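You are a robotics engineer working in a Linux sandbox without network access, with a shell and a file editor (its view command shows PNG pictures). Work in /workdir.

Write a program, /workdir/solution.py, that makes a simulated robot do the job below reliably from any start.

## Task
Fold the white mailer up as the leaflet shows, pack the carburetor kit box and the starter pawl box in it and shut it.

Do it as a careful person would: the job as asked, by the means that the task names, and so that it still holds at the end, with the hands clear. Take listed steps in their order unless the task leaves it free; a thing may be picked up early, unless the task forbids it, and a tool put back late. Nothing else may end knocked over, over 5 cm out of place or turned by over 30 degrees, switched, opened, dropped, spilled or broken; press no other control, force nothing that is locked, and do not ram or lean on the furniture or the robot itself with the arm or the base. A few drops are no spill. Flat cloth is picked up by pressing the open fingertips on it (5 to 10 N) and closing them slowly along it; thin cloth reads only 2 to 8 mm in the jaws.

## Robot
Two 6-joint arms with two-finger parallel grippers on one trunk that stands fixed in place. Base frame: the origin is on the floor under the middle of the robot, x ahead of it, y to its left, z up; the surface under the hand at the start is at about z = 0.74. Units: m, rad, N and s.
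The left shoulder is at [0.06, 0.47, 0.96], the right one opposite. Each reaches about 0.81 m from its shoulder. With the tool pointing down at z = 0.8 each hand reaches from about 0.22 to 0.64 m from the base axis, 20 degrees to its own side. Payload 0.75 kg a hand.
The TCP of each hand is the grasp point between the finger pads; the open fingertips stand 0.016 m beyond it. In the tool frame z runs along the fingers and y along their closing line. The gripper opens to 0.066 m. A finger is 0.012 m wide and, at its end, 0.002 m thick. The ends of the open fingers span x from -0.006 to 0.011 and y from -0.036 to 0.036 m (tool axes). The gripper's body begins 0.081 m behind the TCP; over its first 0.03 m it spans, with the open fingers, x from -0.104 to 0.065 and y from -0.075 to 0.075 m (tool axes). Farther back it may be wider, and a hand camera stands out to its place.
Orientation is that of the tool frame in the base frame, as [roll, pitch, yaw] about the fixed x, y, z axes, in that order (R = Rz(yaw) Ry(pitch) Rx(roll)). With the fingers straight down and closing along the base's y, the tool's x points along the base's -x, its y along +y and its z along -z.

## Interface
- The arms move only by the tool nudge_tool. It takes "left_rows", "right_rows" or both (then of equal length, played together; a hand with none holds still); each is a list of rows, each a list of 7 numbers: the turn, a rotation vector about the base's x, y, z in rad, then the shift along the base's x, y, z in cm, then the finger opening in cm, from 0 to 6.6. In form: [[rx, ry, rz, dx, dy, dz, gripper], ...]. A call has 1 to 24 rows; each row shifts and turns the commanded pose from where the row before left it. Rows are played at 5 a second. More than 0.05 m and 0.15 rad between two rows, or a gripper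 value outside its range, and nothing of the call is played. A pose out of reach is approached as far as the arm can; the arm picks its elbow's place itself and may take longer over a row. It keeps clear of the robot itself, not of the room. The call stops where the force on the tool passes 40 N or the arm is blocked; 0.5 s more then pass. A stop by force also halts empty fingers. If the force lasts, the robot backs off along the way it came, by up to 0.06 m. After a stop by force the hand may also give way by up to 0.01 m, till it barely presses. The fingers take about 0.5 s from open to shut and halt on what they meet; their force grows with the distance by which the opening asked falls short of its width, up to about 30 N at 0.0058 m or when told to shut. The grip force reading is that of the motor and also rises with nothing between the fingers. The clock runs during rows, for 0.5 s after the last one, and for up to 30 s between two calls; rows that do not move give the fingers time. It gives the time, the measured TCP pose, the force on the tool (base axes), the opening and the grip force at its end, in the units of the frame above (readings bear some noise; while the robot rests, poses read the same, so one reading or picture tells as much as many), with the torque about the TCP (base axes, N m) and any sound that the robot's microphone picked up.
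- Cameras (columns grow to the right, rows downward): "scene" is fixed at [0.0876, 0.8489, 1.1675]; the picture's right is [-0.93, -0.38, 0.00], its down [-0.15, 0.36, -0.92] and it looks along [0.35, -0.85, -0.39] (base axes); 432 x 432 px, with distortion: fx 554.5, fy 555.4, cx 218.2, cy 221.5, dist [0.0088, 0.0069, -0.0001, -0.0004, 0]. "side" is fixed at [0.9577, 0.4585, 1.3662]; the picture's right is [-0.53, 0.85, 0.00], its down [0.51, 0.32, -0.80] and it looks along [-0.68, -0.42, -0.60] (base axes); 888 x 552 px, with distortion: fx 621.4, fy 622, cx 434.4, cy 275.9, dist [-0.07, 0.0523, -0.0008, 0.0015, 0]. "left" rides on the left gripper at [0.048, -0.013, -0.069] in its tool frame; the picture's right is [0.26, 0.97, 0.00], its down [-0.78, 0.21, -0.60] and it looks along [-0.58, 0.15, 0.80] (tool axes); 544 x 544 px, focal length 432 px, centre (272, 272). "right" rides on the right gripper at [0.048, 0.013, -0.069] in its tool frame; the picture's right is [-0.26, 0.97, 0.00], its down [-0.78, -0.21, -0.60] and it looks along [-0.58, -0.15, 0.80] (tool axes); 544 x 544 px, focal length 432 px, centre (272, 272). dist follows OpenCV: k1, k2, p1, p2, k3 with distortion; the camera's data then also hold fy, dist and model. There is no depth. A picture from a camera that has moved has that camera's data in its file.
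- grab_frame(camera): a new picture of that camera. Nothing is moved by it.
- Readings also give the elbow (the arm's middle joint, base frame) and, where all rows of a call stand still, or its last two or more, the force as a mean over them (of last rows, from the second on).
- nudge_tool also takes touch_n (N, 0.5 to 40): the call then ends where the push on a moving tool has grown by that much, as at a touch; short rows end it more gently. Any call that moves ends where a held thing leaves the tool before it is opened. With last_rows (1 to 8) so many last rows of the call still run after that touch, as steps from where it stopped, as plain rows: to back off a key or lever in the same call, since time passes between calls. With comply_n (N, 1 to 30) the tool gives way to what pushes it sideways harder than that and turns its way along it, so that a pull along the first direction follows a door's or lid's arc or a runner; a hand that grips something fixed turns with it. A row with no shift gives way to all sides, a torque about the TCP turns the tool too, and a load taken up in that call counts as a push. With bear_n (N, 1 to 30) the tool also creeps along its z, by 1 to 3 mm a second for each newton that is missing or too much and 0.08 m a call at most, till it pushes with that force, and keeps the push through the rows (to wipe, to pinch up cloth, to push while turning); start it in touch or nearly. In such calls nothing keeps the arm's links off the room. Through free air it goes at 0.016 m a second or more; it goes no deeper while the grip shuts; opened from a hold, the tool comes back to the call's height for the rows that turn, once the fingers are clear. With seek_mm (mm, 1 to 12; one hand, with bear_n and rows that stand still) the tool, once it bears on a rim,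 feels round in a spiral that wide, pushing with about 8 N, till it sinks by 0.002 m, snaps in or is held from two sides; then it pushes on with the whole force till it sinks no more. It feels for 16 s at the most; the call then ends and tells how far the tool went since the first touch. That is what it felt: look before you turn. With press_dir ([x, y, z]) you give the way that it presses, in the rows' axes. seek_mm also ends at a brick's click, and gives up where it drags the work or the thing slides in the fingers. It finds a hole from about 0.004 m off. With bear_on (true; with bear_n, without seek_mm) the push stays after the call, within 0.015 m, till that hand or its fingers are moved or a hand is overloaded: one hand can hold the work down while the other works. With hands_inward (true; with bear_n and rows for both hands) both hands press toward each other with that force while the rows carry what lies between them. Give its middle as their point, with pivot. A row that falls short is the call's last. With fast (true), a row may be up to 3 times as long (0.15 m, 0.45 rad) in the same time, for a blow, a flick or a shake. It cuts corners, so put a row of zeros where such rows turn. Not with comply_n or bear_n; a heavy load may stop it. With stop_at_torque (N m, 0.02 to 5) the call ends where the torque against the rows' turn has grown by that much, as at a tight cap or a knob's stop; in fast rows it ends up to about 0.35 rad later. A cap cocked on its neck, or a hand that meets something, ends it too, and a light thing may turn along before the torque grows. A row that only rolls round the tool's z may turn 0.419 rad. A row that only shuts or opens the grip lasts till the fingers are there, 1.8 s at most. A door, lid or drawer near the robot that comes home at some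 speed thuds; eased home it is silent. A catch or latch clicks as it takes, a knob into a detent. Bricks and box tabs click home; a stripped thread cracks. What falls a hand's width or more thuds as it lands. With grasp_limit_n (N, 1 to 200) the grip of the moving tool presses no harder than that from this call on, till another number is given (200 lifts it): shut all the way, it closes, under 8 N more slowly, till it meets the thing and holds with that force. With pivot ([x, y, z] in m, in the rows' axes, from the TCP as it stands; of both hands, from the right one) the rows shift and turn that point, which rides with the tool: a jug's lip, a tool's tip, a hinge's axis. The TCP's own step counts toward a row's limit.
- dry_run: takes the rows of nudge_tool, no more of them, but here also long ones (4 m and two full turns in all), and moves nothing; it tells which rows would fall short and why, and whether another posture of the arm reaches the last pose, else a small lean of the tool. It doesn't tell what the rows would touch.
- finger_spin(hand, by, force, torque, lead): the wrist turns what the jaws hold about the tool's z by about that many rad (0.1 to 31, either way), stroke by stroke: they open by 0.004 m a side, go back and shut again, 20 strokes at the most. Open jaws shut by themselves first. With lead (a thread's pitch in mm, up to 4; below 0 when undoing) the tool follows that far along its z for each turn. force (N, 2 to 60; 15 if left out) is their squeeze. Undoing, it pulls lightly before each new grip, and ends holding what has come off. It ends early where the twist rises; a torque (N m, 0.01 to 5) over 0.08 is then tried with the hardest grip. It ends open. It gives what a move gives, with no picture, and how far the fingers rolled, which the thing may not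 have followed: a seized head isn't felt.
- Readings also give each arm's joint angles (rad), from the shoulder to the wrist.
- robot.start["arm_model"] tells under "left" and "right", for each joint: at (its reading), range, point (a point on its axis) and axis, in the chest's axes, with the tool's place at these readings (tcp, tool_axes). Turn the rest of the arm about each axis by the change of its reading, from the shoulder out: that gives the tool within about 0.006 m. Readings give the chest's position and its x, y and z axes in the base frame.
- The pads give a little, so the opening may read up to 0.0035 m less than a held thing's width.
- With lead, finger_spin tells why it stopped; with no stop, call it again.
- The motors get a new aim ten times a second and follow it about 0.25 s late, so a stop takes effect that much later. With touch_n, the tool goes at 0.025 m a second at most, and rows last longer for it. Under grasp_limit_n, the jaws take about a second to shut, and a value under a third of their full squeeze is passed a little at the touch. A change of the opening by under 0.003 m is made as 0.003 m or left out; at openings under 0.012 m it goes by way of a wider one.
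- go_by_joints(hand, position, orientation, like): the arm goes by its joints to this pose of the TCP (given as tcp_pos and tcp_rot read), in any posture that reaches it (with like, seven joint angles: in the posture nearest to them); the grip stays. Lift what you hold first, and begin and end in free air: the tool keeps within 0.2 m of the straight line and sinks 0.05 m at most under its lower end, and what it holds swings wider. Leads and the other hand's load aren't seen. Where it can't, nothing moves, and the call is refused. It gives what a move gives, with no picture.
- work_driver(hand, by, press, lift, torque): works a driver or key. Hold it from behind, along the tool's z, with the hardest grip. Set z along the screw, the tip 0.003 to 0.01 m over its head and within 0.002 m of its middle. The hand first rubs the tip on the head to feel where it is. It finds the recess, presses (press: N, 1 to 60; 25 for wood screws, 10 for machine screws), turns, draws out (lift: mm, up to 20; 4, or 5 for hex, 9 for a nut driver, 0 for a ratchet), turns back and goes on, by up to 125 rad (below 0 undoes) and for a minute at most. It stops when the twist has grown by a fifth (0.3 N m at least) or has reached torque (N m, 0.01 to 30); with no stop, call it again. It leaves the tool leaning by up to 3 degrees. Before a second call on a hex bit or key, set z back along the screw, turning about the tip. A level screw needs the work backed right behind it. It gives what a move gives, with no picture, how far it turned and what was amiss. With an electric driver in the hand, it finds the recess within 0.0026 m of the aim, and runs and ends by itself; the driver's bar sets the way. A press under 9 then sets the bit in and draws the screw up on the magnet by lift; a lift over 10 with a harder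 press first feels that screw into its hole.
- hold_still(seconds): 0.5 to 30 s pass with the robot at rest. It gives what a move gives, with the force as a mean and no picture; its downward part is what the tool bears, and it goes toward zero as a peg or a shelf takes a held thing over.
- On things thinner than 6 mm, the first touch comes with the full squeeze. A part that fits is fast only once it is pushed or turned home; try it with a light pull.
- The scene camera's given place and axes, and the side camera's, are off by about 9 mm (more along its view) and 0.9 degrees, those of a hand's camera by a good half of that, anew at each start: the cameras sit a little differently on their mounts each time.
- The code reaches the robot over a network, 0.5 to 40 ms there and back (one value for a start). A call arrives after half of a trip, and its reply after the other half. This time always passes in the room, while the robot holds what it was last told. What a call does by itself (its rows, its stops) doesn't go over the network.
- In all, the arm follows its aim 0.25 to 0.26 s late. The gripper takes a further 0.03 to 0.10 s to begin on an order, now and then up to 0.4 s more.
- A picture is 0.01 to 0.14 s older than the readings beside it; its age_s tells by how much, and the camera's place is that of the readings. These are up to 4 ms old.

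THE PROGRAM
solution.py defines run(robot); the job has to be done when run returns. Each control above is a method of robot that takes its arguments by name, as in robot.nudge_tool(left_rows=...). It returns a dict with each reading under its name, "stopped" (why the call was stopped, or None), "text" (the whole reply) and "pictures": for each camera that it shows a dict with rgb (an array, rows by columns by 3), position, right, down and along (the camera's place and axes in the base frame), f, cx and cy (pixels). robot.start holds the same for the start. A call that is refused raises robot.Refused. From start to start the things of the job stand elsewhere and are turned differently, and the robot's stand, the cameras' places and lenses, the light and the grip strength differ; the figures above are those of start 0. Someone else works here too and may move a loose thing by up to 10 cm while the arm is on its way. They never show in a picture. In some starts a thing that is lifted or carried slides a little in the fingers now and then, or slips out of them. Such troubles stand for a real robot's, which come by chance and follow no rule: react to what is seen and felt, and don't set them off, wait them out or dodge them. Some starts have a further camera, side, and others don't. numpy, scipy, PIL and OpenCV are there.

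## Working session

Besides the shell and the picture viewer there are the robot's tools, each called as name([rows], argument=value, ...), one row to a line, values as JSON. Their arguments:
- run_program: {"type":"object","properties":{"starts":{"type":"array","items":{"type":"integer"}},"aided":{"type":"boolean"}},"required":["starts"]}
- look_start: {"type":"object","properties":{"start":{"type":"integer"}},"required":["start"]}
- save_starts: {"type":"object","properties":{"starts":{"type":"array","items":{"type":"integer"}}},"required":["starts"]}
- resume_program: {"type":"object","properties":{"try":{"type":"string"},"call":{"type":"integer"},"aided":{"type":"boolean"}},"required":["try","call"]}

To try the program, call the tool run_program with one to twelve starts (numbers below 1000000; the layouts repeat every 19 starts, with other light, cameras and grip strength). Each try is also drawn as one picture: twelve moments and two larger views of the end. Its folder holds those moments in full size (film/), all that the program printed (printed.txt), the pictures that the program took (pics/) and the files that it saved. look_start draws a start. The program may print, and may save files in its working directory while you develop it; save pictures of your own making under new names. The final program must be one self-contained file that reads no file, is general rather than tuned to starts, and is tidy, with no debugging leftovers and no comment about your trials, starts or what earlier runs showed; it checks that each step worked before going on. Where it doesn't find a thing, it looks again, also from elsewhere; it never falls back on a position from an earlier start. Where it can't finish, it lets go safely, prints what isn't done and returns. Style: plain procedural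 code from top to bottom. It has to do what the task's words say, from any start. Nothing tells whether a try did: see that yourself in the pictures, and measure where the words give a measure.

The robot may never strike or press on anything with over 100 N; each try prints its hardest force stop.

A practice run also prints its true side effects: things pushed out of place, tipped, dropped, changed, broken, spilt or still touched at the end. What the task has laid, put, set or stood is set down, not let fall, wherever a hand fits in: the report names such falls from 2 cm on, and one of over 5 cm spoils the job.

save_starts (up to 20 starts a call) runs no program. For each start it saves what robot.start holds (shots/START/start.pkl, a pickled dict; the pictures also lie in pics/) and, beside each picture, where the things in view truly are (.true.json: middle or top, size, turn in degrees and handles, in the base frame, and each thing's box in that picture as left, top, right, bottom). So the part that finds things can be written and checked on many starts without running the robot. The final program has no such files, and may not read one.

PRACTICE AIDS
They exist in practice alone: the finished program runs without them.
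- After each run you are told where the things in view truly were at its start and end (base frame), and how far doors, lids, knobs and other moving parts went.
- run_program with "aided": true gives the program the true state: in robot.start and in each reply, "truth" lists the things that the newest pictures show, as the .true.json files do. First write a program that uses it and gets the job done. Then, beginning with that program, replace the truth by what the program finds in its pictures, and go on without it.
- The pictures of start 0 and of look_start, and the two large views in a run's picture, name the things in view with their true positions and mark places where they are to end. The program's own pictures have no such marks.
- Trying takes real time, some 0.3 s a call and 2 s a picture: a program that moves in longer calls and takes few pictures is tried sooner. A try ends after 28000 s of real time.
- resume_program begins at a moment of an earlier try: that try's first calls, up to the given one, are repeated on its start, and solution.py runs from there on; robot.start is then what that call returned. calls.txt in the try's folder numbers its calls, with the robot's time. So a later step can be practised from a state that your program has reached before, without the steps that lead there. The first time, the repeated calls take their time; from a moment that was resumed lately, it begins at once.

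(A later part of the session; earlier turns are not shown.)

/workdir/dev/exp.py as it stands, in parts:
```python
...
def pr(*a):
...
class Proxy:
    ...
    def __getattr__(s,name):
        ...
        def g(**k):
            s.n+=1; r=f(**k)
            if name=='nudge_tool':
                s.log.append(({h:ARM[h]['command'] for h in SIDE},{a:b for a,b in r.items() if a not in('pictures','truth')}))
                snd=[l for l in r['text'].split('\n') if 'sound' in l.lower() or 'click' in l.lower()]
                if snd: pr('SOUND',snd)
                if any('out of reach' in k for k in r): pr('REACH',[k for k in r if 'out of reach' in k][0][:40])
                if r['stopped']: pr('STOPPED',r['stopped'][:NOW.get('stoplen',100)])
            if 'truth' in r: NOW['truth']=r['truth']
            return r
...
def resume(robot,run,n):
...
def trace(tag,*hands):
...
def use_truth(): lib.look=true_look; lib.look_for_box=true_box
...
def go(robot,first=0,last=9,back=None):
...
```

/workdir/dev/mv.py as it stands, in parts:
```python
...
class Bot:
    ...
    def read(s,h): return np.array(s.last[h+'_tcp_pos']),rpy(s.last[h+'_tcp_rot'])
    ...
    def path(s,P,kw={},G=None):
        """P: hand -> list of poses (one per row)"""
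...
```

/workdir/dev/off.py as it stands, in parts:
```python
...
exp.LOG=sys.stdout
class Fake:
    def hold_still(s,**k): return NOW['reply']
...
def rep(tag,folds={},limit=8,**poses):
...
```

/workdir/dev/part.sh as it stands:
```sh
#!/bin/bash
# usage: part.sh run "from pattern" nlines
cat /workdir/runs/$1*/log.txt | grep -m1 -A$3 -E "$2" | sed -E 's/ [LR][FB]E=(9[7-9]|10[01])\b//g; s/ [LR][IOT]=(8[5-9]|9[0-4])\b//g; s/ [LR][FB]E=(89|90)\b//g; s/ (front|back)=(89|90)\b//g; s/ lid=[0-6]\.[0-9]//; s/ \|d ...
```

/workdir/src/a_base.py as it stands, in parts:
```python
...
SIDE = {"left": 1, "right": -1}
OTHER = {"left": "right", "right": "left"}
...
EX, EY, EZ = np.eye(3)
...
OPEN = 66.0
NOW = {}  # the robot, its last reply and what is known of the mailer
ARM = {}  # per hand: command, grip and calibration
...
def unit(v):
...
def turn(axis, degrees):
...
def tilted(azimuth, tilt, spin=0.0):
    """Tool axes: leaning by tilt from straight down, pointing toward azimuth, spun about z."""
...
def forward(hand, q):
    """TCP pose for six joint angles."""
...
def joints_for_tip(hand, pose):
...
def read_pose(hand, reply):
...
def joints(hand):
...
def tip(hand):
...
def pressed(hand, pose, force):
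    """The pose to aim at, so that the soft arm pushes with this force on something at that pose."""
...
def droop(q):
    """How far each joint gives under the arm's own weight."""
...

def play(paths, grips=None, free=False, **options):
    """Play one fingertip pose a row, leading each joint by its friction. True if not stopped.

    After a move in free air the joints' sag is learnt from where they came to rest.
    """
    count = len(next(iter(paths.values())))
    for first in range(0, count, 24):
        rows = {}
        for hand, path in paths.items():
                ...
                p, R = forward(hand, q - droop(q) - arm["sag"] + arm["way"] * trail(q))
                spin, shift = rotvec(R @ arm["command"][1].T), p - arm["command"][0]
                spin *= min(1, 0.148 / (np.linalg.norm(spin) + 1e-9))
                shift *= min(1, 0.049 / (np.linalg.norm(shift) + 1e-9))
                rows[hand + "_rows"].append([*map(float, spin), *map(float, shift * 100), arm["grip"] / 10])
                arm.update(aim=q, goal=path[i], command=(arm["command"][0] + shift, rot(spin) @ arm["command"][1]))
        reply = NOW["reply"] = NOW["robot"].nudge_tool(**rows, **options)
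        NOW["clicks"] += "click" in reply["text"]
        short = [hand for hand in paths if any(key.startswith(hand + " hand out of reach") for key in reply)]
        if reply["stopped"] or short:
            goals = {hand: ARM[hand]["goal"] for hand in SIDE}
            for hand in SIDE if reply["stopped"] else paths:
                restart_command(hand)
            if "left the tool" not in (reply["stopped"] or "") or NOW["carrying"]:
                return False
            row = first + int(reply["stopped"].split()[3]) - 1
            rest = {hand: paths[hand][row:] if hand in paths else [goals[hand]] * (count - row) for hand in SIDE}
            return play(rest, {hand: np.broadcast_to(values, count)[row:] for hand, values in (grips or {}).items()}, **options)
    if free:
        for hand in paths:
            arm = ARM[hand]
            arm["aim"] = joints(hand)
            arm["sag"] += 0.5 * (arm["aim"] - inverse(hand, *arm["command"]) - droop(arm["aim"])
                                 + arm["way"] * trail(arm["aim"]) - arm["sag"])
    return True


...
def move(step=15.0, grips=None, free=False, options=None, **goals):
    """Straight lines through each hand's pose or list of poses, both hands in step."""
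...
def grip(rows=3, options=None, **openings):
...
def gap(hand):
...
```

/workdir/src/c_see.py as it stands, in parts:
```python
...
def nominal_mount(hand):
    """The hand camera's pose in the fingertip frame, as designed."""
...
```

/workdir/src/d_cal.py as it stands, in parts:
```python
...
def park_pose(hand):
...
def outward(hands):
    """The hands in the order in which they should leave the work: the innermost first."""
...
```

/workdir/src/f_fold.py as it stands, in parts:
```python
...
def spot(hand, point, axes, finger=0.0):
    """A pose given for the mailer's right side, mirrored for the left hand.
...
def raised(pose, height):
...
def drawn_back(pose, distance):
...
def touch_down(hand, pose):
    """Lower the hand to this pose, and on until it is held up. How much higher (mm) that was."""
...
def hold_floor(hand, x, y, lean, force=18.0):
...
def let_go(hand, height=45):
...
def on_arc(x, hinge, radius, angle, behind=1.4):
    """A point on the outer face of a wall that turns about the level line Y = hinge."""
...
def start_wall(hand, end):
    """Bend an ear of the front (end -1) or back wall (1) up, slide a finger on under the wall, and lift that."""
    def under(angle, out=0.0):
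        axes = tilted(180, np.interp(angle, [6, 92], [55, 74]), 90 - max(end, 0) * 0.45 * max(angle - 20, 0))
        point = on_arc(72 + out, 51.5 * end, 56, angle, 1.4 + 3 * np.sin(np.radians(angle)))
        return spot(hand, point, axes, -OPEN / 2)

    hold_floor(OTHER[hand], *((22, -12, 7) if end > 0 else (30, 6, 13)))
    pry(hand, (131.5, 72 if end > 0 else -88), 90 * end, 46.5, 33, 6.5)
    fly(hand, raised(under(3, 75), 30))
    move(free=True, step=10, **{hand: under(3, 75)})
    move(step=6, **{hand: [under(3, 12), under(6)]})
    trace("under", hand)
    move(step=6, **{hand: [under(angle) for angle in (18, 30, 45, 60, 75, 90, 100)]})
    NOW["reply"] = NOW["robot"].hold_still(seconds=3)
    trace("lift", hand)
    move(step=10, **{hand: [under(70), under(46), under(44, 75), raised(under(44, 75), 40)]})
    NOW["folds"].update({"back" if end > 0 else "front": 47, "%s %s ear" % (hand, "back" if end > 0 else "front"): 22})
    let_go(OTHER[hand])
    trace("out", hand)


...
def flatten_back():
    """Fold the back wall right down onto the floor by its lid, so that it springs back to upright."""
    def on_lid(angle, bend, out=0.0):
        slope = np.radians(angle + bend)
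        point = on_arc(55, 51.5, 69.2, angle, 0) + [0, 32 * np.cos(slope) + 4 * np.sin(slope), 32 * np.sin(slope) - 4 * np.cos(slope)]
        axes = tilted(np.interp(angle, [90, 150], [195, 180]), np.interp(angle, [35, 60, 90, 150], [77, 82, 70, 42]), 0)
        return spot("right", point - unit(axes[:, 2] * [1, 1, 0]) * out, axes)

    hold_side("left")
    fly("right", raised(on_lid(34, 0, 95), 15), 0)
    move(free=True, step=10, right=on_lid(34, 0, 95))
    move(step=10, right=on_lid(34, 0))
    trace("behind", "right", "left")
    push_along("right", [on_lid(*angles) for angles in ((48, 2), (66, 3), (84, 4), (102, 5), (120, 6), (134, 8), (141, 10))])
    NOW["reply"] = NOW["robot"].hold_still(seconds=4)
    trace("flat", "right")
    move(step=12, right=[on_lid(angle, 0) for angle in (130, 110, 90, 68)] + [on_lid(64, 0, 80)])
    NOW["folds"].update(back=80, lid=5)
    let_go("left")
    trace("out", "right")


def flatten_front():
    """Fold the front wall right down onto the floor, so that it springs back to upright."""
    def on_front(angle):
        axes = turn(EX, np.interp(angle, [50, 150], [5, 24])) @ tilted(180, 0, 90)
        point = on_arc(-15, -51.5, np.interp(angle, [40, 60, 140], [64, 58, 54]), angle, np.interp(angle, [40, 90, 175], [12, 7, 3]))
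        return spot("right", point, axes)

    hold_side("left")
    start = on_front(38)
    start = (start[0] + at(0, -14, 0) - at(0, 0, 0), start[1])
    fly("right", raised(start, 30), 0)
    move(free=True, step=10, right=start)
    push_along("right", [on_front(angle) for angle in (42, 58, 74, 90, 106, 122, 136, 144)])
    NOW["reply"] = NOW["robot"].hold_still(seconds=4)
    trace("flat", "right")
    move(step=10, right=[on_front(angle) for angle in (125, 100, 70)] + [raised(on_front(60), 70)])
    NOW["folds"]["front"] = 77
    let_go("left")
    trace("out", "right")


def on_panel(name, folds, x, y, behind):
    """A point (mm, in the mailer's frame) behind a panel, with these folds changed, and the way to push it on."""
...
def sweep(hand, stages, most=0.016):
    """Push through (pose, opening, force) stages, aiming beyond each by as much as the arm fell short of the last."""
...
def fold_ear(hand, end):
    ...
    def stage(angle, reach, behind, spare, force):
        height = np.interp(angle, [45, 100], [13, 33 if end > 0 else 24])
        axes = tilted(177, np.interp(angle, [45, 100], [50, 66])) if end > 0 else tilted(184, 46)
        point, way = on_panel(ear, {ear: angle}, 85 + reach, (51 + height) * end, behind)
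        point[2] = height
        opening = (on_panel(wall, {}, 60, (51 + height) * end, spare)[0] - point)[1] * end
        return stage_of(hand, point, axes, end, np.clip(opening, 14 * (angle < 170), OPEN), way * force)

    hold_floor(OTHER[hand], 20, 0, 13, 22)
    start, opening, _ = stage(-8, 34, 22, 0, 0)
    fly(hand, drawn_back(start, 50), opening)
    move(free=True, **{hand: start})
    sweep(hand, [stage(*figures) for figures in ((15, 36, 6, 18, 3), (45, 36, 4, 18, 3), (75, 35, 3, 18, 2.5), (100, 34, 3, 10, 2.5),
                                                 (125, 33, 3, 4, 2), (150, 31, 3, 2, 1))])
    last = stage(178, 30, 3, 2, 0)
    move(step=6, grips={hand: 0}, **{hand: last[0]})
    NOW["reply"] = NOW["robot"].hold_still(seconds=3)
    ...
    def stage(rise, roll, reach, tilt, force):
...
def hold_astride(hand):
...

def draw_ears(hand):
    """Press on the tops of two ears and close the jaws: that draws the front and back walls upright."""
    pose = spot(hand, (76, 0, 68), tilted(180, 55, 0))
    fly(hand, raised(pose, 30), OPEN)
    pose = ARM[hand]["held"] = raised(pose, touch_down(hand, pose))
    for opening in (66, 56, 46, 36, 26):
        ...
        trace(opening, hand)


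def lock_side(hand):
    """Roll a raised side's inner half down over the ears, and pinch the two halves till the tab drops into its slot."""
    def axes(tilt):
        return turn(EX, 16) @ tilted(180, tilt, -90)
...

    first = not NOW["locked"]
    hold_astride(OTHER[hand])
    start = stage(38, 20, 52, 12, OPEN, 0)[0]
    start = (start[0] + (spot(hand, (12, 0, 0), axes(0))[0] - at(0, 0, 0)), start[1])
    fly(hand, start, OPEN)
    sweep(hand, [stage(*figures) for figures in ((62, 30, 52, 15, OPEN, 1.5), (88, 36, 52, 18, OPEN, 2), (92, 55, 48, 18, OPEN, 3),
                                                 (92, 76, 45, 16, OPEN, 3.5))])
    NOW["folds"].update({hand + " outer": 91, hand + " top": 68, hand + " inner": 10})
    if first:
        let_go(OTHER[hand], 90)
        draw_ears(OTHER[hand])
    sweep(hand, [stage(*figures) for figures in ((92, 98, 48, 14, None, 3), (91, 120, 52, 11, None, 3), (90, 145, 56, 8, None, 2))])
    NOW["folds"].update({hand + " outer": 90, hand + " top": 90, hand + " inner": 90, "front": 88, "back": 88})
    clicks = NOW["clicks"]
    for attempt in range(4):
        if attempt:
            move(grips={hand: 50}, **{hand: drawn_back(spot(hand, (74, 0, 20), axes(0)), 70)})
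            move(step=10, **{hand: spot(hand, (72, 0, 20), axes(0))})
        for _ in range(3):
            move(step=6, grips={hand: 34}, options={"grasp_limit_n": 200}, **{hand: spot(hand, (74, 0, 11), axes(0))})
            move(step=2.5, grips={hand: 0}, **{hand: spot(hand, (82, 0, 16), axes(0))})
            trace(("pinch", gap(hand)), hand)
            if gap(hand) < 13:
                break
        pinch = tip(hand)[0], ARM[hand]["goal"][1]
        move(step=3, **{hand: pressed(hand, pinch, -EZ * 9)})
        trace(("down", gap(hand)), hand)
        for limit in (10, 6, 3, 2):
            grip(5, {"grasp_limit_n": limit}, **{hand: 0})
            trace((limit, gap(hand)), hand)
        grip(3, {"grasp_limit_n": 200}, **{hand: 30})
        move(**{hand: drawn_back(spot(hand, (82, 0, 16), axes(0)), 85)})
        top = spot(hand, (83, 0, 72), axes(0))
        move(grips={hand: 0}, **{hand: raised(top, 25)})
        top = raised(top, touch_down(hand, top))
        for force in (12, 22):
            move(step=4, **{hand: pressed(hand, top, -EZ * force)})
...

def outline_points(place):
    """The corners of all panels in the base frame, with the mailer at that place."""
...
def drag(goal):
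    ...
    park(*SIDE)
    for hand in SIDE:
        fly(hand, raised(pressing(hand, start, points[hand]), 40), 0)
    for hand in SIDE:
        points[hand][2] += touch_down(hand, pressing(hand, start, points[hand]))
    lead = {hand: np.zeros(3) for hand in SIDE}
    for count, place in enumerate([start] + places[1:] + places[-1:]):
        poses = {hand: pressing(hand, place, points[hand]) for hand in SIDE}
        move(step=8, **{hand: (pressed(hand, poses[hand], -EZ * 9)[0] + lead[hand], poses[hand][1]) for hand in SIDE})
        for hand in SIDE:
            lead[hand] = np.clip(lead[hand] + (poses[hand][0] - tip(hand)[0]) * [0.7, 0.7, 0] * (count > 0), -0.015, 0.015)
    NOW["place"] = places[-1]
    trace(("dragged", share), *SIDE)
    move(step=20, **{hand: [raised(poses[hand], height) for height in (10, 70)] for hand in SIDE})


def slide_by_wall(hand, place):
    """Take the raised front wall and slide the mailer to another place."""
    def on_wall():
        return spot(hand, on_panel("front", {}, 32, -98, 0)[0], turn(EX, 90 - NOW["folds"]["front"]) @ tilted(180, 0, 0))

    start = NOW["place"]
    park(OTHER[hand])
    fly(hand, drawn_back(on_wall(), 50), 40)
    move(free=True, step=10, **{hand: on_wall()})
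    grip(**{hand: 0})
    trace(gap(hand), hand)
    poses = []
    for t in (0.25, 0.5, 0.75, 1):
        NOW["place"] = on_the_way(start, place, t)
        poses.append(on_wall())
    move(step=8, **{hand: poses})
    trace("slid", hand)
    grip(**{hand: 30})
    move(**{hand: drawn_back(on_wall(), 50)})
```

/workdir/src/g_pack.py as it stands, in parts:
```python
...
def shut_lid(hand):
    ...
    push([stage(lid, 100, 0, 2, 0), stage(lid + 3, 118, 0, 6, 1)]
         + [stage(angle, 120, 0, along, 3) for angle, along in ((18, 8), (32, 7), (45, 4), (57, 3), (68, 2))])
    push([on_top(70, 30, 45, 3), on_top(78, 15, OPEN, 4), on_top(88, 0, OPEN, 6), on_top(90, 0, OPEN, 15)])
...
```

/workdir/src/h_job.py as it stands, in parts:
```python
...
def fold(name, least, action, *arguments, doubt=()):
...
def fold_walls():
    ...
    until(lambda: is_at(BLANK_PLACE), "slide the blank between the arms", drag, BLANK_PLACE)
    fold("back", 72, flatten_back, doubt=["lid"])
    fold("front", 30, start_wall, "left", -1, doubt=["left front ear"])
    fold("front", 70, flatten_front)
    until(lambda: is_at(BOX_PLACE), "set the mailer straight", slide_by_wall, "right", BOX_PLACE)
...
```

```bash
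cd /workdir; dev/part.sh 053_start3 "fold the lid" 30 | cut -c1-150;  echo; dev/part.sh 053_start7 "fold the lid" 16 | cut -c1-150; echo; dev/part.sh 053_start14 "fold the lid" 16 | cut -c1-150
```

```text
  ('STEP', 'fold the lid') flap=79
  33 r:(12,40,159.7) e(-1,1,7) F[-5,9,0] flap=99 lid=8
  27 r:(11,34,157.2) e(-3,1,17) F[-2,4,6] flap=115 lid=12
  26 r:(10,14,148.3) e(-6,-2,17) F[-3,1,5] flap=115 lid=20
  26 r:(10,-1,137.5) e(-9,-5,13) F[-5,3,5] flap=115 lid=32 back=91 |d 1 1 1 0 t0
STOPPED stopped in row 4 (right hand): the held thing left the tool; the commanded pose is now the measured 
  26 r:(14,-11,119.3) e(-3,-1,4) F[0,0,0] flap=108 lid=50 back=91 |d 4 11 1 1 t0
  26 r:(12,-14,116.9) e(-4,4,14) F[-1,2,4] flap=107 lid=52 back=91 |d 3 12 2 1 t0
  26 r:(10,-15,114.2) e(-6,9,25) F[2,0,12] flap=109 lid=52 front=91 back=91 |d 3 12 1 1 t0
  45 r:(5,-35,104.2) e(-5,6,18) F[0,0,-2] flap=91 lid=56 front=91 back=91 |d -2 -0 2 3 t0
  66 r:(5,-53,93.3) e(-7,4,16) F[6,-2,2] flap=85 lid=66 front=91 |d -3 -3 1 3 t0
  66 r:(7,-59,85.2) e(-7,1,15) F[5,-4,3] flap=82 lid=79 front=91 |d -3 -4 1 3 t0
  66 r:(8,-60,76.3) e(-13,3,21) F[-7,3,11] flap=59 front=91 lid=85 |d -2 -4 1 3 t0
  out r:(6,-53,167.6) e(-4,4,11) F[0,-1,-3] flap=68 lid=51 front=91 |d 1 -6 1 3 t0
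LOOK 748 [356.5, -3.9, -89.5] moved [-6.0, -1.0, 3.0] flap=68 lid=51 front=91 
  ('STEP', 'fold the lid') flap=68 lid=51 front=91
  33 r:(13,-16,123.3) e(-2,-2,6) F[-8,5,-1] flap=76 lid=56 front=91 back=91 |d -1 7 1 1 t0
  27 r:(21,-6,113.5) e(-1,-1,5) F[-8,4,0] flap=78 lid=61 front=91 back=91 |d 0 24 1 8 t0
  26 r:(15,16,134.0) e(-1,0,2) F[4,-6,0] flap=79 lid=50 front=91 |d 1 30 1 9 t0
  26 r:(17,5,128.5) e(-1,1,4) F[-7,6,0] flap=79 lid=52 front=91 |d 1 32 1 10 t0
  26 r:(17,-10,116.9) e(0,0,1) F[7,-3,0] flap=79 lid=60 front=91 |d 1 32 1 9 t0
  26 r:(16,-19,105.5) e(0,-0,2) F[-1,1,3] flap=79 lid=66 front=91 back=91 |d 1 31 1 9 t0
  26 r:(16,-26,91.5) e(0,-1,2) F[-1,0,3] flap=79 front=91 lid=68 back=91 |d 1 32 1 9 t0
  45 r:(11,-42,90.1) e(1,-1,4) F[1,0,-3] flap=79 front=91 lid=55 |d 1 37 1 10 t0
  66 r:(13,-57,79.2) e(1,-0,2) F[8,-4,1] flap=82 front=91 lid=56 |d -0 41 1 11 t0
  66 r:(15,-60,72.6) e(1,-1,2) F[8,-4,1] flap=88 front=91 lid=58 |d -0 41 1 11 t0
  66 r:(21,-65,59.4) e(0,-1,4) F[-1,0,2] flap=88 front=91 lid=58 |d -0 41 1 11 t0
  out r:(8,-56,158.0) e(-2,1,2) F[0,-1,-4] flap=85 lid=44 front=91 |d -3 44 1 9 t0
LOOK 770 [400.5, -0.2, -80.5] moved [44.0, 3.7, 9.0] flap=85 lid=44 front=91 
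  ('STEP', 'fold the lid') flap=85 lid=44 front=91
  33 r:(13,-15,125.4) e(-2,-2,3) F[-7,8,-2] flap=85 lid=49 front=91 |d -1 6 1 1 t0

  ('STEP', 'fold the lid') flap=80
  33 r:(11,38,159.5) e(-3,-2,7) F[-6,9,-1] flap=101 lid=7
  27 r:(11,33,158.0) e(-4,-0,18) F[-2,4,7] flap=115 lid=11
  26 r:(9,13,148.1) e(-8,-3,17) F[-3,3,6] flap=115 lid=24 |d -2 4 1 -1 t0
  26 r:(10,-1,134.6) e(-9,-6,11) F[-6,2,3] flap=115 lid=36 back=91 |d 1 7 1 0 t0
  26 r:(12,-11,119.4) e(-4,-1,4) F[6,-5,2] flap=115 lid=48 back=91 |d 3 10 1 0 t0
  26 r:(15,-18,105.7) e(-2,0,3) F[-2,1,4] flap=113 lid=59 back=91 |d 5 11 1 0 t0
  26 r:(15,-23,90.8) e(-1,1,2) F[-1,1,4] flap=111 lid=69 back=91 |d 5 12 1 0 t0
  45 r:(9,-39,90.9) e(-1,2,5) F[1,0,-2] flap=107 lid=65 back=91 |d 0 0 1 -2 t0
  66 r:(9,-51,81.4) e(-3,6,4) F[5,-2,3] flap=103 lid=74 back=91 |d 0 -2 1 -2 t0
  66 r:(11,-56,74.1) e(-3,4,4) F[6,-3,3] flap=93 lid=87 back=91 |d 1 -3 1 -2 t0
  66 r:(13,-58,68.2) e(-8,6,13) F[-5,3,14] flap=88 lid=92 back=91 |d 2 -4 1 -2 t0
  out r:(10,-55,157.8) e(0,1,2) F[-1,1,-3] lid=91 flap=88 back=91 |d 6 -6 1 -2 t0
LOOK 705 [358.2, -5.7, -94.4] moved [-6.0, -6.0, -2.0] lid=91 flap=88 back=91 
DONE
calls 705 pics 129 cpu 29 real 1394

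  ('STEP', 'fold the lid') flap=81 RT=84 RI=96
  33 r:(11,46,160.6) e(-2,2,8) F[-4,7,1] flap=102 RT=84 RI=96
  27 r:(11,42,160.4) e(-2,5,19) F[-1,6,8] flap=115 lid=6 RT=84 RI=96
  26 r:(9,15,148.6) e(-6,-0,17) F[-2,4,7] flap=115 lid=19 RT=84 back=91 RI=96 |d -1 4 1 -1 t0
  26 r:(9,0,136.8) e(-9,-4,13) F[-6,4,4] flap=115 lid=32 RT=84 back=91 RI=96 |d -1 5 1 -1 t0
STOPPED stopped in row 4 (right hand): the held thing left the tool; the commanded pose is now the measured 
STOPPED stopped in row 1 (right hand): the held thing left the tool; the commanded pose is now the measured 
  26 r:(11,-8,122.1) e(-5,2,7) F[-1,-1,3] flap=115 lid=46 RT=84 RI=96 back=91 |d 1 11 1 -2 t0
  26 r:(13,-12,113.8) e(-4,6,11) F[-2,2,4] flap=114 lid=53 RT=84 RI=96 back=91 |d 3 14 1 -2 t0
  26 r:(12,-17,102.5) e(-3,7,13) F[-1,0,4] flap=113 lid=61 RT=84 RI=96 back=91 |d 3 15 1 -2 t0
  45 r:(5,-32,102.5) e(-6,9,16) F[1,-1,-2] flap=108 lid=56 RT=84 RI=96 back=91 |d -3 3 1 -1 t0
  66 r:(7,-49,92.2) e(-4,9,15) F[5,-3,1] flap=86 lid=65 RT=84 RI=96 back=91 |d -2 0 1 -2 t0
  66 r:(7,-55,84.1) e(-6,5,14) F[6,-5,3] flap=78 lid=79 RT=84 RI=96 back=91 |d -2 0 1 -2 t0
  66 r:(9,-56,75.5) e(-11,8,20) F[-5,2,12] flap=58 front=91 lid=86 RT=84 RI=96 back=91 |d 0 0 1 -2 t0
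  out r:(7,-49,168.3) e(-3,7,12) F[0,0,-4] flap=69 lid=51 RT=84 front=91 RI=96 back=91 |d 1 -1 1 -2 t0
LOOK 783 [371.0, -3.0, 268.8] moved [-1.0, -1.0, -2.0] flap=69 RT=84 lid=51 RI=96 front=91 back=91 
  ('STEP', 'fold the lid') flap=69 RT=84 lid=51 RI=96 front=91 back=91
```

```bash
cd /workdir; grep -n "left the tool" runs/053_start3/calls.txt | head -3 | cut -c1-600; grep -c "left the tool" runs/053*/log.txt; grep -n -B1 -A2 "left the tool" runs/053_start7/log.txt | cut -c1-130; grep -h -o "the held thing left the tool.*" runs/0*/log.txt runs/0*/printed.txt | sort | uniq -c | sort -rn | head -5; sed -n 730,738p runs/053_start3/calls.txt | cut -c1-250
```

```text
runs/053_start0/log.txt:0
runs/053_start12/log.txt:0
runs/053_start14/log.txt:2
runs/053_start3/log.txt:1
runs/053_start7/log.txt:0
      4 the held thing left the tool; the commanded pose is now the measured 
      1 the held thing left the tool; the commanded pose is now the measured one
      1 the held thing left the tool; r:(78,2,27.3) e(0,0,0) F[2,-2,1] STOP stopped in row 2 (right hand): the held thing left the tool; RI=97 RO=90 RT=67 RFE=93 LFE=100 RBE=93 LBE=100 front=77 back=80 |d -1 -0 1 0 t0
      1 the held thing left the tool; RI=98 RO=90 RT=66 RFE=93 LFE=100 RBE=93 LBE=100 front=77 back=80 |d -1 -0 1 0 t0
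730 1313.0 s nudge_tool
731 1314.9 s nudge_tool
732 1316.3 s nudge_tool
733 1318.2 s nudge_tool
734 1319.0 s nudge_tool
735 1320.1 s nudge_tool
736 1321.3 s nudge_tool
737 1322.5 s nudge_tool
738 1323.8 s nudge_tool
```

```bash
cd /workdir; cat > solution.py <<'E'
import sys
sys.path.insert(0,'/workdir/dev')
from exp import *
def run(robot):
    use_truth(); resume(robot,'053_start7',204); R=NOW['robot']
    def P(tag,r): pr(tag,[np.round((np.array(r[h+'_tcp_pos']))*1000,1).tolist() for h in SIDE],r['stopped'])
    for trial in range(2):
        hold_floor('left',22,-12,7)
        def ear(out):
            pt,way=on_panel('right wing',{},120+out,172,0)
            return spot('right',pt,turn(EX,NOW['folds']['back'])@tilted(180,88,90))
        fly('right',ear(50),30); move(free=True,step=10,right=ear(0)); grip(options={'grasp_limit_n':4},right=0); pr('gap',gap('right'))
        P('before',NOW['reply']); pr('cmd',[np.round(ARM[h]['command'][0]*1000,1).tolist() for h in SIDE])
        d=(ear(4)[0]-ear(0)[0])*100
        r=R.nudge_tool(right_rows=[[0,0,0,*map(float,d),0]]*12); P('stop',r); pr(r['text'][:330])
        r=R.hold_still(seconds=1); P('hold',r)
        if trial==0:
            r=R.nudge_tool(right_rows=[[0,0,0,0,0,0,0]]*3); P('zero right',r)
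            r=R.nudge_tool(left_rows=[[0,0,0,0,0,0,6.6]]*3); P('zero left',r)
            r=R.dry_run(right_rows=[[0,0,0,60,0,0,0]]); pr('DRY',r['text'][:700],list(r))
        for h in ('right','left'):
            p,A=ARM[h]['command']; p=p+(d/100*12 if h=='right' else 0); t=r.get('t')
            try:
                r=R.go_by_joints(hand=h,position=p.tolist(),orientation=Rotation.from_matrix(A).as_euler('xyz').tolist()); P('gbj '+h,r); pr(t,r['t'],r['text'][:200],r['left_wrist_force'])
                ARM[h]['command']=(p,A); NOW['reply']=r
            except R.Refused as e: pr('refused',e)
        ARM['right']['goal']=ear(48); ARM['right']['aim']=joints_for_tip('right',ear(48))
        move(right=ear(55)); trace('after','right','left'); let_go('left'); trace('after','right','left')
E
```

```text
(no output)
```

resume_program(try="053_start7", call=204, aided=true)

```text
start 7: the program ran to its end; ended at 424 s after 37 calls; force stops 0; side effects: none; picture: runs/054_start7/film.png
truly, at the start (base frame, m): white mailer middle [0.417, -0.14, 0.741], turned -111.0 degrees; carburetor kit box middle [0.406, 0.218, 0.749], turned 97.0 degrees; white mailer inside top [0.421, -0.141, 0.743], turned -111.0 degrees; starter pawl box middle [0.347, -0.477, 0.75], turned -130.0 degrees; white mailer right back ear middle [0.458, -0.271, 0.741], turned to 0.0 degrees (shut 90.0, open 0.0); white mailer left front ear middle [0.377, -0.009, 0.741], turned to -0.0 degrees (shut 90.0, open 0.0); white mailer right lid wing middle [0.54, -0.296, 0.741], turned to 0.0 degrees (shut 90.0, open 0.0); white mailer right inner wall middle [0.347, -0.325, 0.741], turned to -0.0 degrees (shut 90.0, open 0.0); white mailer right wall top middle [0.36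, -0.29, 0.741], turned to -0.0 degrees (shut 90.0, open 0.0); white mailer right outer wall middle [0.374, -0.255, 0.741], turned to -0.0 degrees (shut 90.0, open 0.0); white mailer left wall top middle [0.475, 0.01, 0.741], turned to -0.0 degrees (shut 90.0, open 0.0); white mailer left outer wall middle [0.461, -0.025, 0.741], turned to -0.0 degrees (shut 90.0, open 0.0); white mailer left inner wall middle [0.488, 0.045, 0.741], turned to -0.0 degrees (shut 90.0, open 0.0); white mailer front wall middle [0.337, -0.109, 0.741], turned to 0.0 degrees (shut 90.0, open 0.0); white mailer back wall middle [0.498, -0.171, 0.741], turned to -0.0 degrees (shut 90.0, open 0.0); white mailer lid middle [0.577, -0.201, 0.741], turned to -0.0 degrees (shut 90.0, open 0.0)
truly, at the end (base frame, m): white mailer middle [0.359, 0.0, 0.741], turned -113.0 degrees; carburetor kit box middle [0.538, 0.227, 0.749], turned 90.0 degrees; white mailer inside top [0.363, -0.002, 0.743], turned -113.0 degrees; starter pawl box middle [0.347, -0.477, 0.75], turned -130.0 degrees; white mailer right lid wing middle [0.451, -0.151, 0.816], turned to -0.8 degrees (shut 90.0, open 0.0); white mailer back wall middle [0.431, -0.031, 0.763], turned to 39.1 degrees (shut 90.0, open 0.0); white mailer front wall middle [0.281, 0.034, 0.742], turned to 0.0 degrees (shut 90.0, open 0.0); white mailer left outer wall middle [0.408, 0.113, 0.742], turned to 0.0 degrees (shut 90.0, open 0.0); white mailer left back ear middle [0.473, 0.068, 0.762], turned to 0.0 degrees (shut 90.0, open 0.0); white mailer right back ear middle [0.384, -0.127, 0.768], turned to 18.2 degrees (shut 90.0, open 0.0); white mailer left front ear middle [0.324, 0.132, 0.742], turned to 0.0 degrees (shut 90.0, open 0.0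); white mailer lid middle [0.491, -0.057, 0.817], turned to 0.2 degrees (shut 90.0, open 0.0); white mailer left wall top middle [0.423, 0.148, 0.742], turned to 0.1 degrees (shut 90.0, open 0.0); white mailer tuck flap middle [0.549, -0.082, 0.868], turned to -0.0 degrees (shut 90.0, open 0.0); white mailer right outer wall middle [0.311, -0.113, 0.742], turned to 0.0 degrees (shut 90.0, open 0.0); white mailer right front ear middle [0.239, -0.066, 0.742], turned to 0.1 degrees (shut 90.0, open 0.0)
truly, parts that move: white mailer right back ear turns from 90 (shut) to 0 (open) degrees: 0 at the start, 0 to 42.8 on the way, 18.2 at the end; white mailer left front ear turns from 90 (shut) to 0 (open) degrees: -0 at the start, -0 to -0 on the way, 0 at the end; white mailer right lid wing turns from 90 (shut) to 0 (open) degrees: 0 at the start, -5.4 to 2.2 on the way, -0.8 at the end; white mailer right inner wall turns from 90 (shut) to 0 (open) degrees: -0 at the start, -0 to -0 on the way, -0 at the end; white mailer right wall top turns from 90 (shut) to 0 (open) degrees: -0 at the start, -0 to -0 on the way, 0 at the end; white mailer right outer wall turns from 90 (shut) to 0 (open) degrees: -0 at the start, -0 to -0 on the way, 0 at the end; white mailer left wall top turns from 90 (shut) to 0 (open) degrees: -0 at the start, -0 to 0.1 on the way, 0.1 at the end; white mailer left outer wall turns from 90 (shut) to 0 (open) degrees: -0 at the start, -0 to -0 on the way, 0 at the end
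```

```bash
cd /workdir; cat $(ls -dt runs/*/ | head -1)log.txt | cut -c1-800
```

```text
gap 14.6
before [[366.1, 26.2, 757.8], [466.7, -156.3, 829.7]] None
cmd [[354.6, 38.3, 738.6], [470.0, -154.1, 846.8]]
stop [[362.2, 24.4, 757.9], [456.8, -199.4, 832.2]] None
t: 394.9
left_tcp_pos: [0.3622, 0.0244, 0.7579]
left_tcp_rot: [-3.107, -0.148, -0.26]
left_wrist_force: [2.2, -4.3, 19.4]
left_torque: [0.4, -0.11, -0.12]
left_finger_gap: 0.0649
left_grip_force: 0.0
left_joint angles: [1.023, 0.855, 0.0, 1.265, -0.159, 0.944, -2.29]
left_elbow: [0.1981, 0.243, 1.1119]
right_tcp_pos: [0.4568, -0
hold [[362.2, 24.5, 757.9], [456.5, -199.4, 832.3]] None
zero right [[362.2, 24.5, 757.9], [456.4, -199.4, 832.4]] None
zero left [[362.2, 24.5, 757.9], [456.3, -199.4, 832.6]] None
DRY right hand would fall short: row 1 (row 1: joint 2 at its end (1 is at the shoulder); short by 0.402 m and 0.0 rad; no clear posture reaches the last pose from here) ['stopped', 'text', 'right hand would fall short', 'truth', 'pictures']
gbj right [[362.2, 24.5, 757.9], [455.3, -199.6, 832.8]] None
None 399.4 t: 399.4
left_tcp_pos: [0.3622, 0.0245, 0.7579]
left_tcp_rot: [-3.107, -0.148, -0.26]
left_wrist_force: [2.6, -3.9, 20.0]
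left_torque: [0.36, -0.18, -0.12]
left_finger_gap: 0.0649
left_grip_force: 0.0 [2.6, -3.9, 20.0]
gbj left [[362.2, 24.5, 757.9], [455.3, -199.7, 832.8]] None
399.4 400.1 t: 400.1
left_tcp_pos: [0.3622, 0.0245, 0.7579]
left_tcp_rot: [-3.107, -0.148, -0.26]
left_wrist_force: [3.2, -8.1, 18.2]
left_torque: [0.27, -0.23, -0.12]
left_finger_gap: 0.0649
left_grip_force: 0.1 [3.2, -8.1, 18.2]
  after r:(176,136,94.1) e(1,2,5) F[-3,4,-5] l:(-19,-14,2.3) e(15,11,26) F[6,6,19] back=43 RBE=18 |d 5 -5 1 -4 t0
  after r:(176,136,93.9) e(1,2,4) F[-2,2,-5] l:(-21,-18,49.6) e(1,-2,2) F[5,4,-3] back=43 RBE=18 |d 4 -6 1 -4 t0
gap 10.9
before [[367.3, 28.0, 757.9], [468.2, -157.3, 828.4]] None
cmd [[359.6, 41.1, 738.6], [473.3, -158.8, 835.6]]
stop [[363.7, 26.2, 758.1], [448.0, -189.9, 820.3]] None
t: 417.4
left_tcp_pos: [0.3637, 0.0262, 0.7581]
left_tcp_rot: [-3.107, -0.144, -0.25]
left_wrist_force: [2.3, -5.7, 18.3]
left_torque: [0.33, -0.11, -0.13]
left_finger_gap: 0.0648
left_grip_force: 0.0
left_joint angles: [1.018, 0.855, 0.0, 1.265, -0.157, 0.946, -2.286]
left_elbow: [0.1989, 0.244, 1.1121]
right_tcp_pos: [0.448, -
hold [[363.7, 26.2, 758.1], [448.1, -191.2, 820.3]] None
gbj right [[363.7, 26.2, 758.1], [448.1, -191.3, 820.3]] None
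418.9 419.6 t: 419.6
left_tcp_pos: [0.3637, 0.0262, 0.7581]
left_tcp_rot: [-3.107, -0.144, -0.251]
left_wrist_force: [2.7, -6.8, 18.6]
left_torque: [0.34, -0.06, -0.11]
left_finger_gap: 0.0648
left_grip_force: 0. [2.7, -6.8, 18.6]
gbj left [[363.7, 26.2, 758.1], [448.0, -191.3, 820.4]] None
419.6 420.3 t: 420.3
left_tcp_pos: [0.3637, 0.0262, 0.7581]
left_tcp_rot: [-3.107, -0.144, -0.251]
left_wrist_force: [3.0, -5.1, 18.8]
left_torque: [0.39, -0.11, -0.09]
left_finger_gap: 0.0648
left_grip_force: 0. [3.0, -5.1, 18.8]
  after r:(165,121,87.7) e(-10,-12,-2) F[-8,1,-1] l:(-21,-13,2.5) e(13,12,26) F[5,4,18] RW=-5.4 back=40 RBE=18 |d 8 -13 1 -10 t0
STOPPED stopped in row 3 (right hand): the held thing left the tool; the commanded pose is now the measured 
  after r:(177,135,91.2) e(2,2,2) F[0,2,-3] l:(-20,-14,60.5) e(2,3,13) F[4,4,-3] back=39 RBE=18 |d 6 -14 1 -10 t0
```

```bash
cd /workdir; cp -r src bak/src_053; python3 - <<'E'
def sub(f,a,b):
    s=open(f).read(); assert s.count(a)==1,(f,a,s.count(a)); open(f,'w').write(s.replace(a,b))
def between(f,a,b,new):
    s=open(f).read(); i=s.index(a); j=s.index(b,i); open(f,'w').write(s[:i]+new+s[j:])
between('src/a_base.py','    for hand in SIDE:\n        ARM[hand] = dict(cal','def play(','''    for hand in SIDE:
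        ARM[hand] = dict(cal=np.zeros(15), sag=np.zeros(6), mount=nominal_mount(hand), pictures=[],
                         grip=round(robot.start[hand + "_finger_gap"] * 1000, 1))
    command_anew({hand: park_pose(hand) for hand in outward(SIDE)})


def restart_command(hand):
    """After a stop the robot's command is the measured pose."""
    ARM[hand].update(command=read_pose(hand, NOW["reply"]), aim=joints(hand), goal=tip(hand), way=np.zeros(6))


def command_anew(poses):
    """Send both hands to fingertip poses given outright, so that the rows' starting point is known."""
    for _ in range(3):
        stopped = False
        for hand, pose in poses.items():
            q = joints_for_tip(hand, pose)
            p, R = forward(hand, q - droop(q) - ARM[hand]["sag"])
            try:
                NOW["reply"] = NOW["robot"].go_by_joints(
                    hand=hand, position=p.tolist(), orientation=Rotation.from_matrix(R).as_euler("xyz").tolist(),
                    like=list(NOW["reply"][hand + "_joint angles"]))
                ARM[hand].update(command=(p, R), aim=q, goal=pose, way=np.zeros(6))
                stopped |= bool(NOW["reply"]["stopped"])
            except NOW["robot"].Refused:
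                trace(("REFUSED", hand))
                restart_command(hand)
        if not stopped:
            return
    for hand in poses:
        restart_command(hand)


''')
between('src/a_base.py','        short = [hand for hand in paths if any(key','    if free:','''        if "left the tool" in (reply["stopped"] or ""):
            row = min(first + int(reply["stopped"].split()[3]), count) - 1
            command_anew({hand: paths[hand][row] if hand in paths else ARM[hand]["goal"] for hand in SIDE})
            rest = {hand: np.broadcast_to(values, count)[row:] for hand, values in (grips or {}).items()}
            return not NOW["carrying"] and play({hand: path[row:] for hand, path in paths.items()}, rest, **options)
        if reply["stopped"] or any("hand out of reach" in key for key in reply):
            for hand in SIDE if reply["stopped"] else paths:
                restart_command(hand)
            return False
''')
# walls
sub('src/f_fold.py','''        point = on_arc(55, 51.5, 69.2, angle, 0) + [0, 32 * np.cos(slope) + 4 * np.sin(slope), 32 * np.sin(slope) - 4 * np.cos(slope)]
''','''        up = np.interp(angle, [105, 150], [32, -6])
        point = on_arc(55, 51.5, 69.2, angle, 0) + [0, up * np.cos(slope) + 4 * np.sin(slope), up * np.sin(slope) - 4 * np.cos(slope)]
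''')
sub('src/f_fold.py','((48, 2), (66, 3), (84, 4), (102, 5), (120, 6), (134, 8), (141, 10))','((48, 2), (66, 3), (84, 4), (102, 5), (120, 6), (134, 6), (146, 4), (153, 0), (155, 0))')
sub('src/f_fold.py','for angle in (130, 110, 90, 68)] + [on_lid(64, 0, 80)])\n    NOW["folds"].update(back=80, lid=5)','for angle in (145, 130, 110, 90, 76)] + [on_lid(74, 0, 80)])\n    NOW["folds"].update(back=88, lid=4)')
sub('src/f_fold.py','(42, 58, 74, 90, 106, 122, 136, 144)','(42, 58, 74, 90, 106, 122, 136, 148, 156)')
sub('src/f_fold.py','for angle in (125, 100, 70)] + [raised(on_front(60), 70)])\n    NOW["folds"]["front"] = 77','for angle in (140, 120, 100, 75)] + [raised(on_front(68), 70)])\n    NOW["folds"]["front"] = 87')
between('src/f_fold.py','def draw_ears','def lock_side','')
between('src/f_fold.py','    first = not NOW["locked"]','def outline_points','''    hold_astride(OTHER[hand])
    start = stage(38, 20, 52, 12, OPEN, 0)[0]
    start = (start[0] + (spot(hand, (12, 0, 0), axes(0))[0] - at(0, 0, 0)), start[1])
    fly(hand, start, OPEN)
    sweep(hand, [stage(*figures) for figures in ((62, 30, 52, 15, OPEN, 1.5), (88, 36, 52, 18, OPEN, 2), (92, 55, 48, 18, OPEN, 3),
                                                 (92, 76, 45, 16, OPEN, 3.5), (92, 98, 48, 14, None, 3), (91, 120, 52, 11, None, 3),
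                                                 (90, 145, 56, 8, None, 2))])
    clicks = NOW["clicks"]
    for force in (9, 9, 14, 14):
        move(step=6, grips={hand: 34}, options={"grasp_limit_n": 200}, **{hand: spot(hand, (74, 0, 11), axes(0))})
        move(step=2.5, grips={hand: 0}, **{hand: spot(hand, (82, 0, 16), axes(0))})
        trace(("pinch", gap(hand)), hand)
        if gap(hand) < 13:
            move(step=3, **{hand: pressed(hand, (tip(hand)[0], ARM[hand]["goal"][1]), -EZ * force)})
            for limit in (10, 6, 3, 2):
                grip(5, {"grasp_limit_n": limit}, **{hand: 0})
                trace((limit, gap(hand)), hand)
        if NOW["clicks"] > clicks:
            break
    grip(3, {"grasp_limit_n": 200}, **{hand: 30})
    move(**{hand: drawn_back(spot(hand, (82, 0, 16), axes(0)), 85)})
    if NOW["clicks"] > clicks:
        top = spot(hand, (83, 0, 72), axes(0))
        move(grips={hand: 0}, **{hand: raised(top, 25)})
        top = raised(top, touch_down(hand, top))
        move(step=4, **{hand: pressed(hand, top, -EZ * 16)})
        trace("top", hand)
        move(**{hand: [raised(top, 10), raised(top, 50)]})
        NOW["locked"].append(hand)
    NOW["folds"].update({hand + " outer": 90, hand + " top": 90, hand + " inner": 90})
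    let_go(OTHER[hand], 90)
    trace("out", hand)


''')
sub('src/h_job.py','fold("back", 72, flatten_back','fold("back", 80, flatten_back')
sub('src/h_job.py','fold("front", 70, flatten_front','fold("front", 80, flatten_front')
sub('src/h_job.py','''    for hand in SIDE:
        restart_command(hand)
    grip(4''','''    command_anew({hand: tip(hand) for hand in SIDE})
    grip(4''')
sub('src/g_pack.py','((18, 8), (32, 7), (45, 4), (57, 3), (68, 2))','((18, 8), (32, 7), (45, 4), (57, 3), (70, 2))')
sub('dev/exp.py',"            if name=='nudge_tool':","            if name=='go_by_joints' and s.n>3: pr('GBJ',k['hand'],r['stopped'])\n            if name=='nudge_tool':")
E
cat > dev/d7.py <<'E'
from off import *
start(0.37,0,-105,dict.fromkeys(PANELS,0.0),0.6)
def on_lid(angle, bend, out=0.0):
        slope = np.radians(angle + bend)
        up = np.interp(angle, [105, 150], [32, -6])
        point = on_arc(55, 51.5, 69.2, angle, 0) + [0, up * np.cos(slope) + 4 * np.sin(slope), up * np.sin(slope) - 4 * np.cos(slope)]
        axes = tilted(np.interp(angle, [90, 150], [195, 180]), np.interp(angle, [35, 60, 90, 150], [77, 82, 70, 42]), 0)
        return spot("right", point - unit(axes[:, 2] * [1, 1, 0]) * out, axes)
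hp=spot('left',(146,0,4),tilted(180,38,0))
for a,b in ((120, 6), (134, 6), (146, 4), (155, 0)): rep(f'back {a}',{'back':a,'lid':b+5,'left back ear':-15,'right back ear':-15},12,left=(hp,66),right=(on_lid(a,b),0))
def on_front(angle):
        axes = turn(EX, np.interp(angle, [50, 150], [5, 24])) @ tilted(180, 0, 90)
        point = on_arc(-15, -51.5, np.interp(angle, [40, 60, 140], [64, 58, 54]), angle, np.interp(angle, [40, 90, 175], [12, 7, 3]))
        return spot("right", point, axes)
for a in (58,90,122,140,156): rep(f'front {a}',{'back':89,'lid':5,'front':a,'left front ear':-10},14,left=(hp,66),right=(on_front(a),0))
NOW['place'][2]=-np.pi/2
F={'back':89,'lid':5,'front':87}
rep('hold floor',F,14,left=(spot('left',(20,0,4),turn(EX,13)@tilted(180,0,-90)),66))
rep('hold floor',F,14,left=(spot('left',(30,6,4),turn(EX,13)@tilted(180,0,-90)),66))
E
cd dev; python3 d7.py; sed -i 's/^class Fake:/class Fake:\n    Refused=ValueError/' off.py; python3 d6.py | grep -v STEP
```

```text
back 120 lq[1.7 1.0 0.8 -2.1] rq[2.0 1.9 0.6 -2.4] r.f+/right wing=-1 r.f+/lid=-0 r.f-/lid=1 r.rail/right wing=6 r.f-/right wing=6 r.cam/right wing=10 r.f+/back=11
back 134 lq[1.7 1.0 0.8 -2.1] rq[2.0 1.9 0.5 -2.4] r.f+/lid=-0 r.f-/lid=-0 r.f+/right wing=1 r.f-/back=2 r.f+/back=2 r.f-/right wing=6 r.rail/right wing=9
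back 146 lq[1.7 1.0 0.8 -2.1] rq[2.0 1.8 0.4 -2.2] r.f+/lid=-1 r.f+/back=-1 r.f-/back=0 r.f-/lid=3 r.f+/right wing=3 r.f-/right wing=7 r.f-/right back ear=11
back 155 lq[1.7 1.0 0.8 -2.1] rq[2.0 1.8 0.3 -2.2] r.f+/back=-1 r.f-/back=1 r.f+/lid=1 r.f+/right wing=4 r.f-/lid=5 r.f-/right wing=10 r.f-/right back ear=10
front 58 lq[1.7 1.0 0.8 -2.1] rq[1.0 -0.1 1.2 1.5] r.f-/front=-5 r.f+/front=-4 l.block/left wing=11
front 90 lq[1.7 1.0 0.8 -2.1] rq[1.0 -0.2 1.2 1.5] r.f+/front=-1 r.f-/front=-1 l.block/left wing=11 r.block/flap=12
front 122 lq[1.7 1.0 0.8 -2.1] rq[1.0 -0.3 1.2 1.5] r.block/flap=-3 r.f-/front=1 r.f+/front=1 l.block/left wing=11
front 140 lq[1.7 1.0 0.8 -2.1] rq[1.0 -0.4 1.2 1.6] r.block/flap=-7 r.f-/front=1 r.f+/front=1 r.block/lid=10 l.block/left wing=11 l.f-/left front ear=13
front 156 lq[1.7 1.0 0.8 -2.1] rq[1.0 -0.5 1.1 1.6] r.block/flap=-10 r.block/lid=-2 r.f-/front=2 r.f+/front=2 l.block/left wing=11 l.f-/left front ear=12
hold floor lq[1.3 -0.2 0.9 -1.9] l.cam/lid=7 l.f-/front=10 l.f+/front=10 l.f-/left front ear=10 l.rail/front=13 l.rail/left front ear=14
hold floor lq[1.3 -0.3 0.9 -2.0] l.cam/lid=2
   TIGHT right ['start_wall:96'] 2
   TIGHT right ['sweep:180'] 6
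   TIGHT right ['sweep:180'] 5
   TIGHT right ['lock_side:296'] 8
   TIGHT left ['sweep:180'] 6
   TIGHT left ['sweep:180'] 5
   TIGHT left ['lock_side:296'] 8
done
```

```bash
cd /workdir; sed -i 's/\[5, 24\])) @ tilted(180, 0, 90)/[5, 24])) @ tilted(180, 0, -90)/' dev/d7.py; sed -i 's/(30,6,4),turn(EX,13)/(30,4,4),turn(EX,16)/; s/(20,0,4),turn(EX,13)/(20,2,4),turn(EX,15)/' dev/d7.py; cd dev; python3 d7.py | tail -7; grep -n "tilted(180, 0, 90)" ../src/f_fold.py
```

```text
front 58 lq[1.7 1.0 0.8 -2.1] rq[1.0 -0.1 1.2 -1.6] r.f+/front=-5 r.f-/front=-4 l.block/left wing=11
front 90 lq[1.7 1.0 0.8 -2.1] rq[1.0 -0.2 1.2 -1.6] r.f-/front=-1 r.f+/front=-1 l.block/left wing=11
front 122 lq[1.7 1.0 0.8 -2.1] rq[1.0 -0.3 1.2 -1.6] r.f-/front=1 r.f+/front=1 l.block/left wing=11
front 140 lq[1.7 1.0 0.8 -2.1] rq[1.0 -0.4 1.2 -1.6] r.f-/front=1 r.f+/front=1 l.block/left wing=11 l.f-/left front ear=13
front 156 lq[1.7 1.0 0.8 -2.1] rq[1.0 -0.5 1.1 -1.5] r.f-/front=2 r.f+/front=2 l.block/left wing=11 l.f-/left front ear=12
hold floor lq[1.3 -0.3 0.9 -1.9] l.cam/lid=8 l.f-/front=10 l.f-/left front ear=10 l.f+/front=10 l.rail/front=13 l.rail/left front ear=13
hold floor lq[1.4 -0.3 0.9 -1.9] l.cam/lid=7 l.f-/left front ear=11 l.f-/front=11 l.f+/front=11 l.rail/front=13 l.rail/left front ear=14
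145:        axes = turn(EX, np.interp(angle, [50, 150], [5, 24])) @ tilted(180, 0, 90)
```

```bash
cd /workdir; sed -i 's/\[5, 24\])) @ tilted(180, 0, 90)/[5, 24])) @ tilted(180, 0, -90)/; s/else (30, 6, 13)))/else (30, 4, 16)))/; s/hold_floor(OTHER\[hand\], 20, 0, 13, 22)/hold_floor(OTHER[hand], 20, 2, 15, 22)/' src/f_fold.py; cat > solution.py <<'E'
import sys
sys.path.insert(0,'/workdir/dev')
from exp import *
def run(robot):
    use_truth(); go(robot)
E
cp solution.py dev/aided_stub.py; cd dev; python3 d6.py | tail -1
```

```text
done
```

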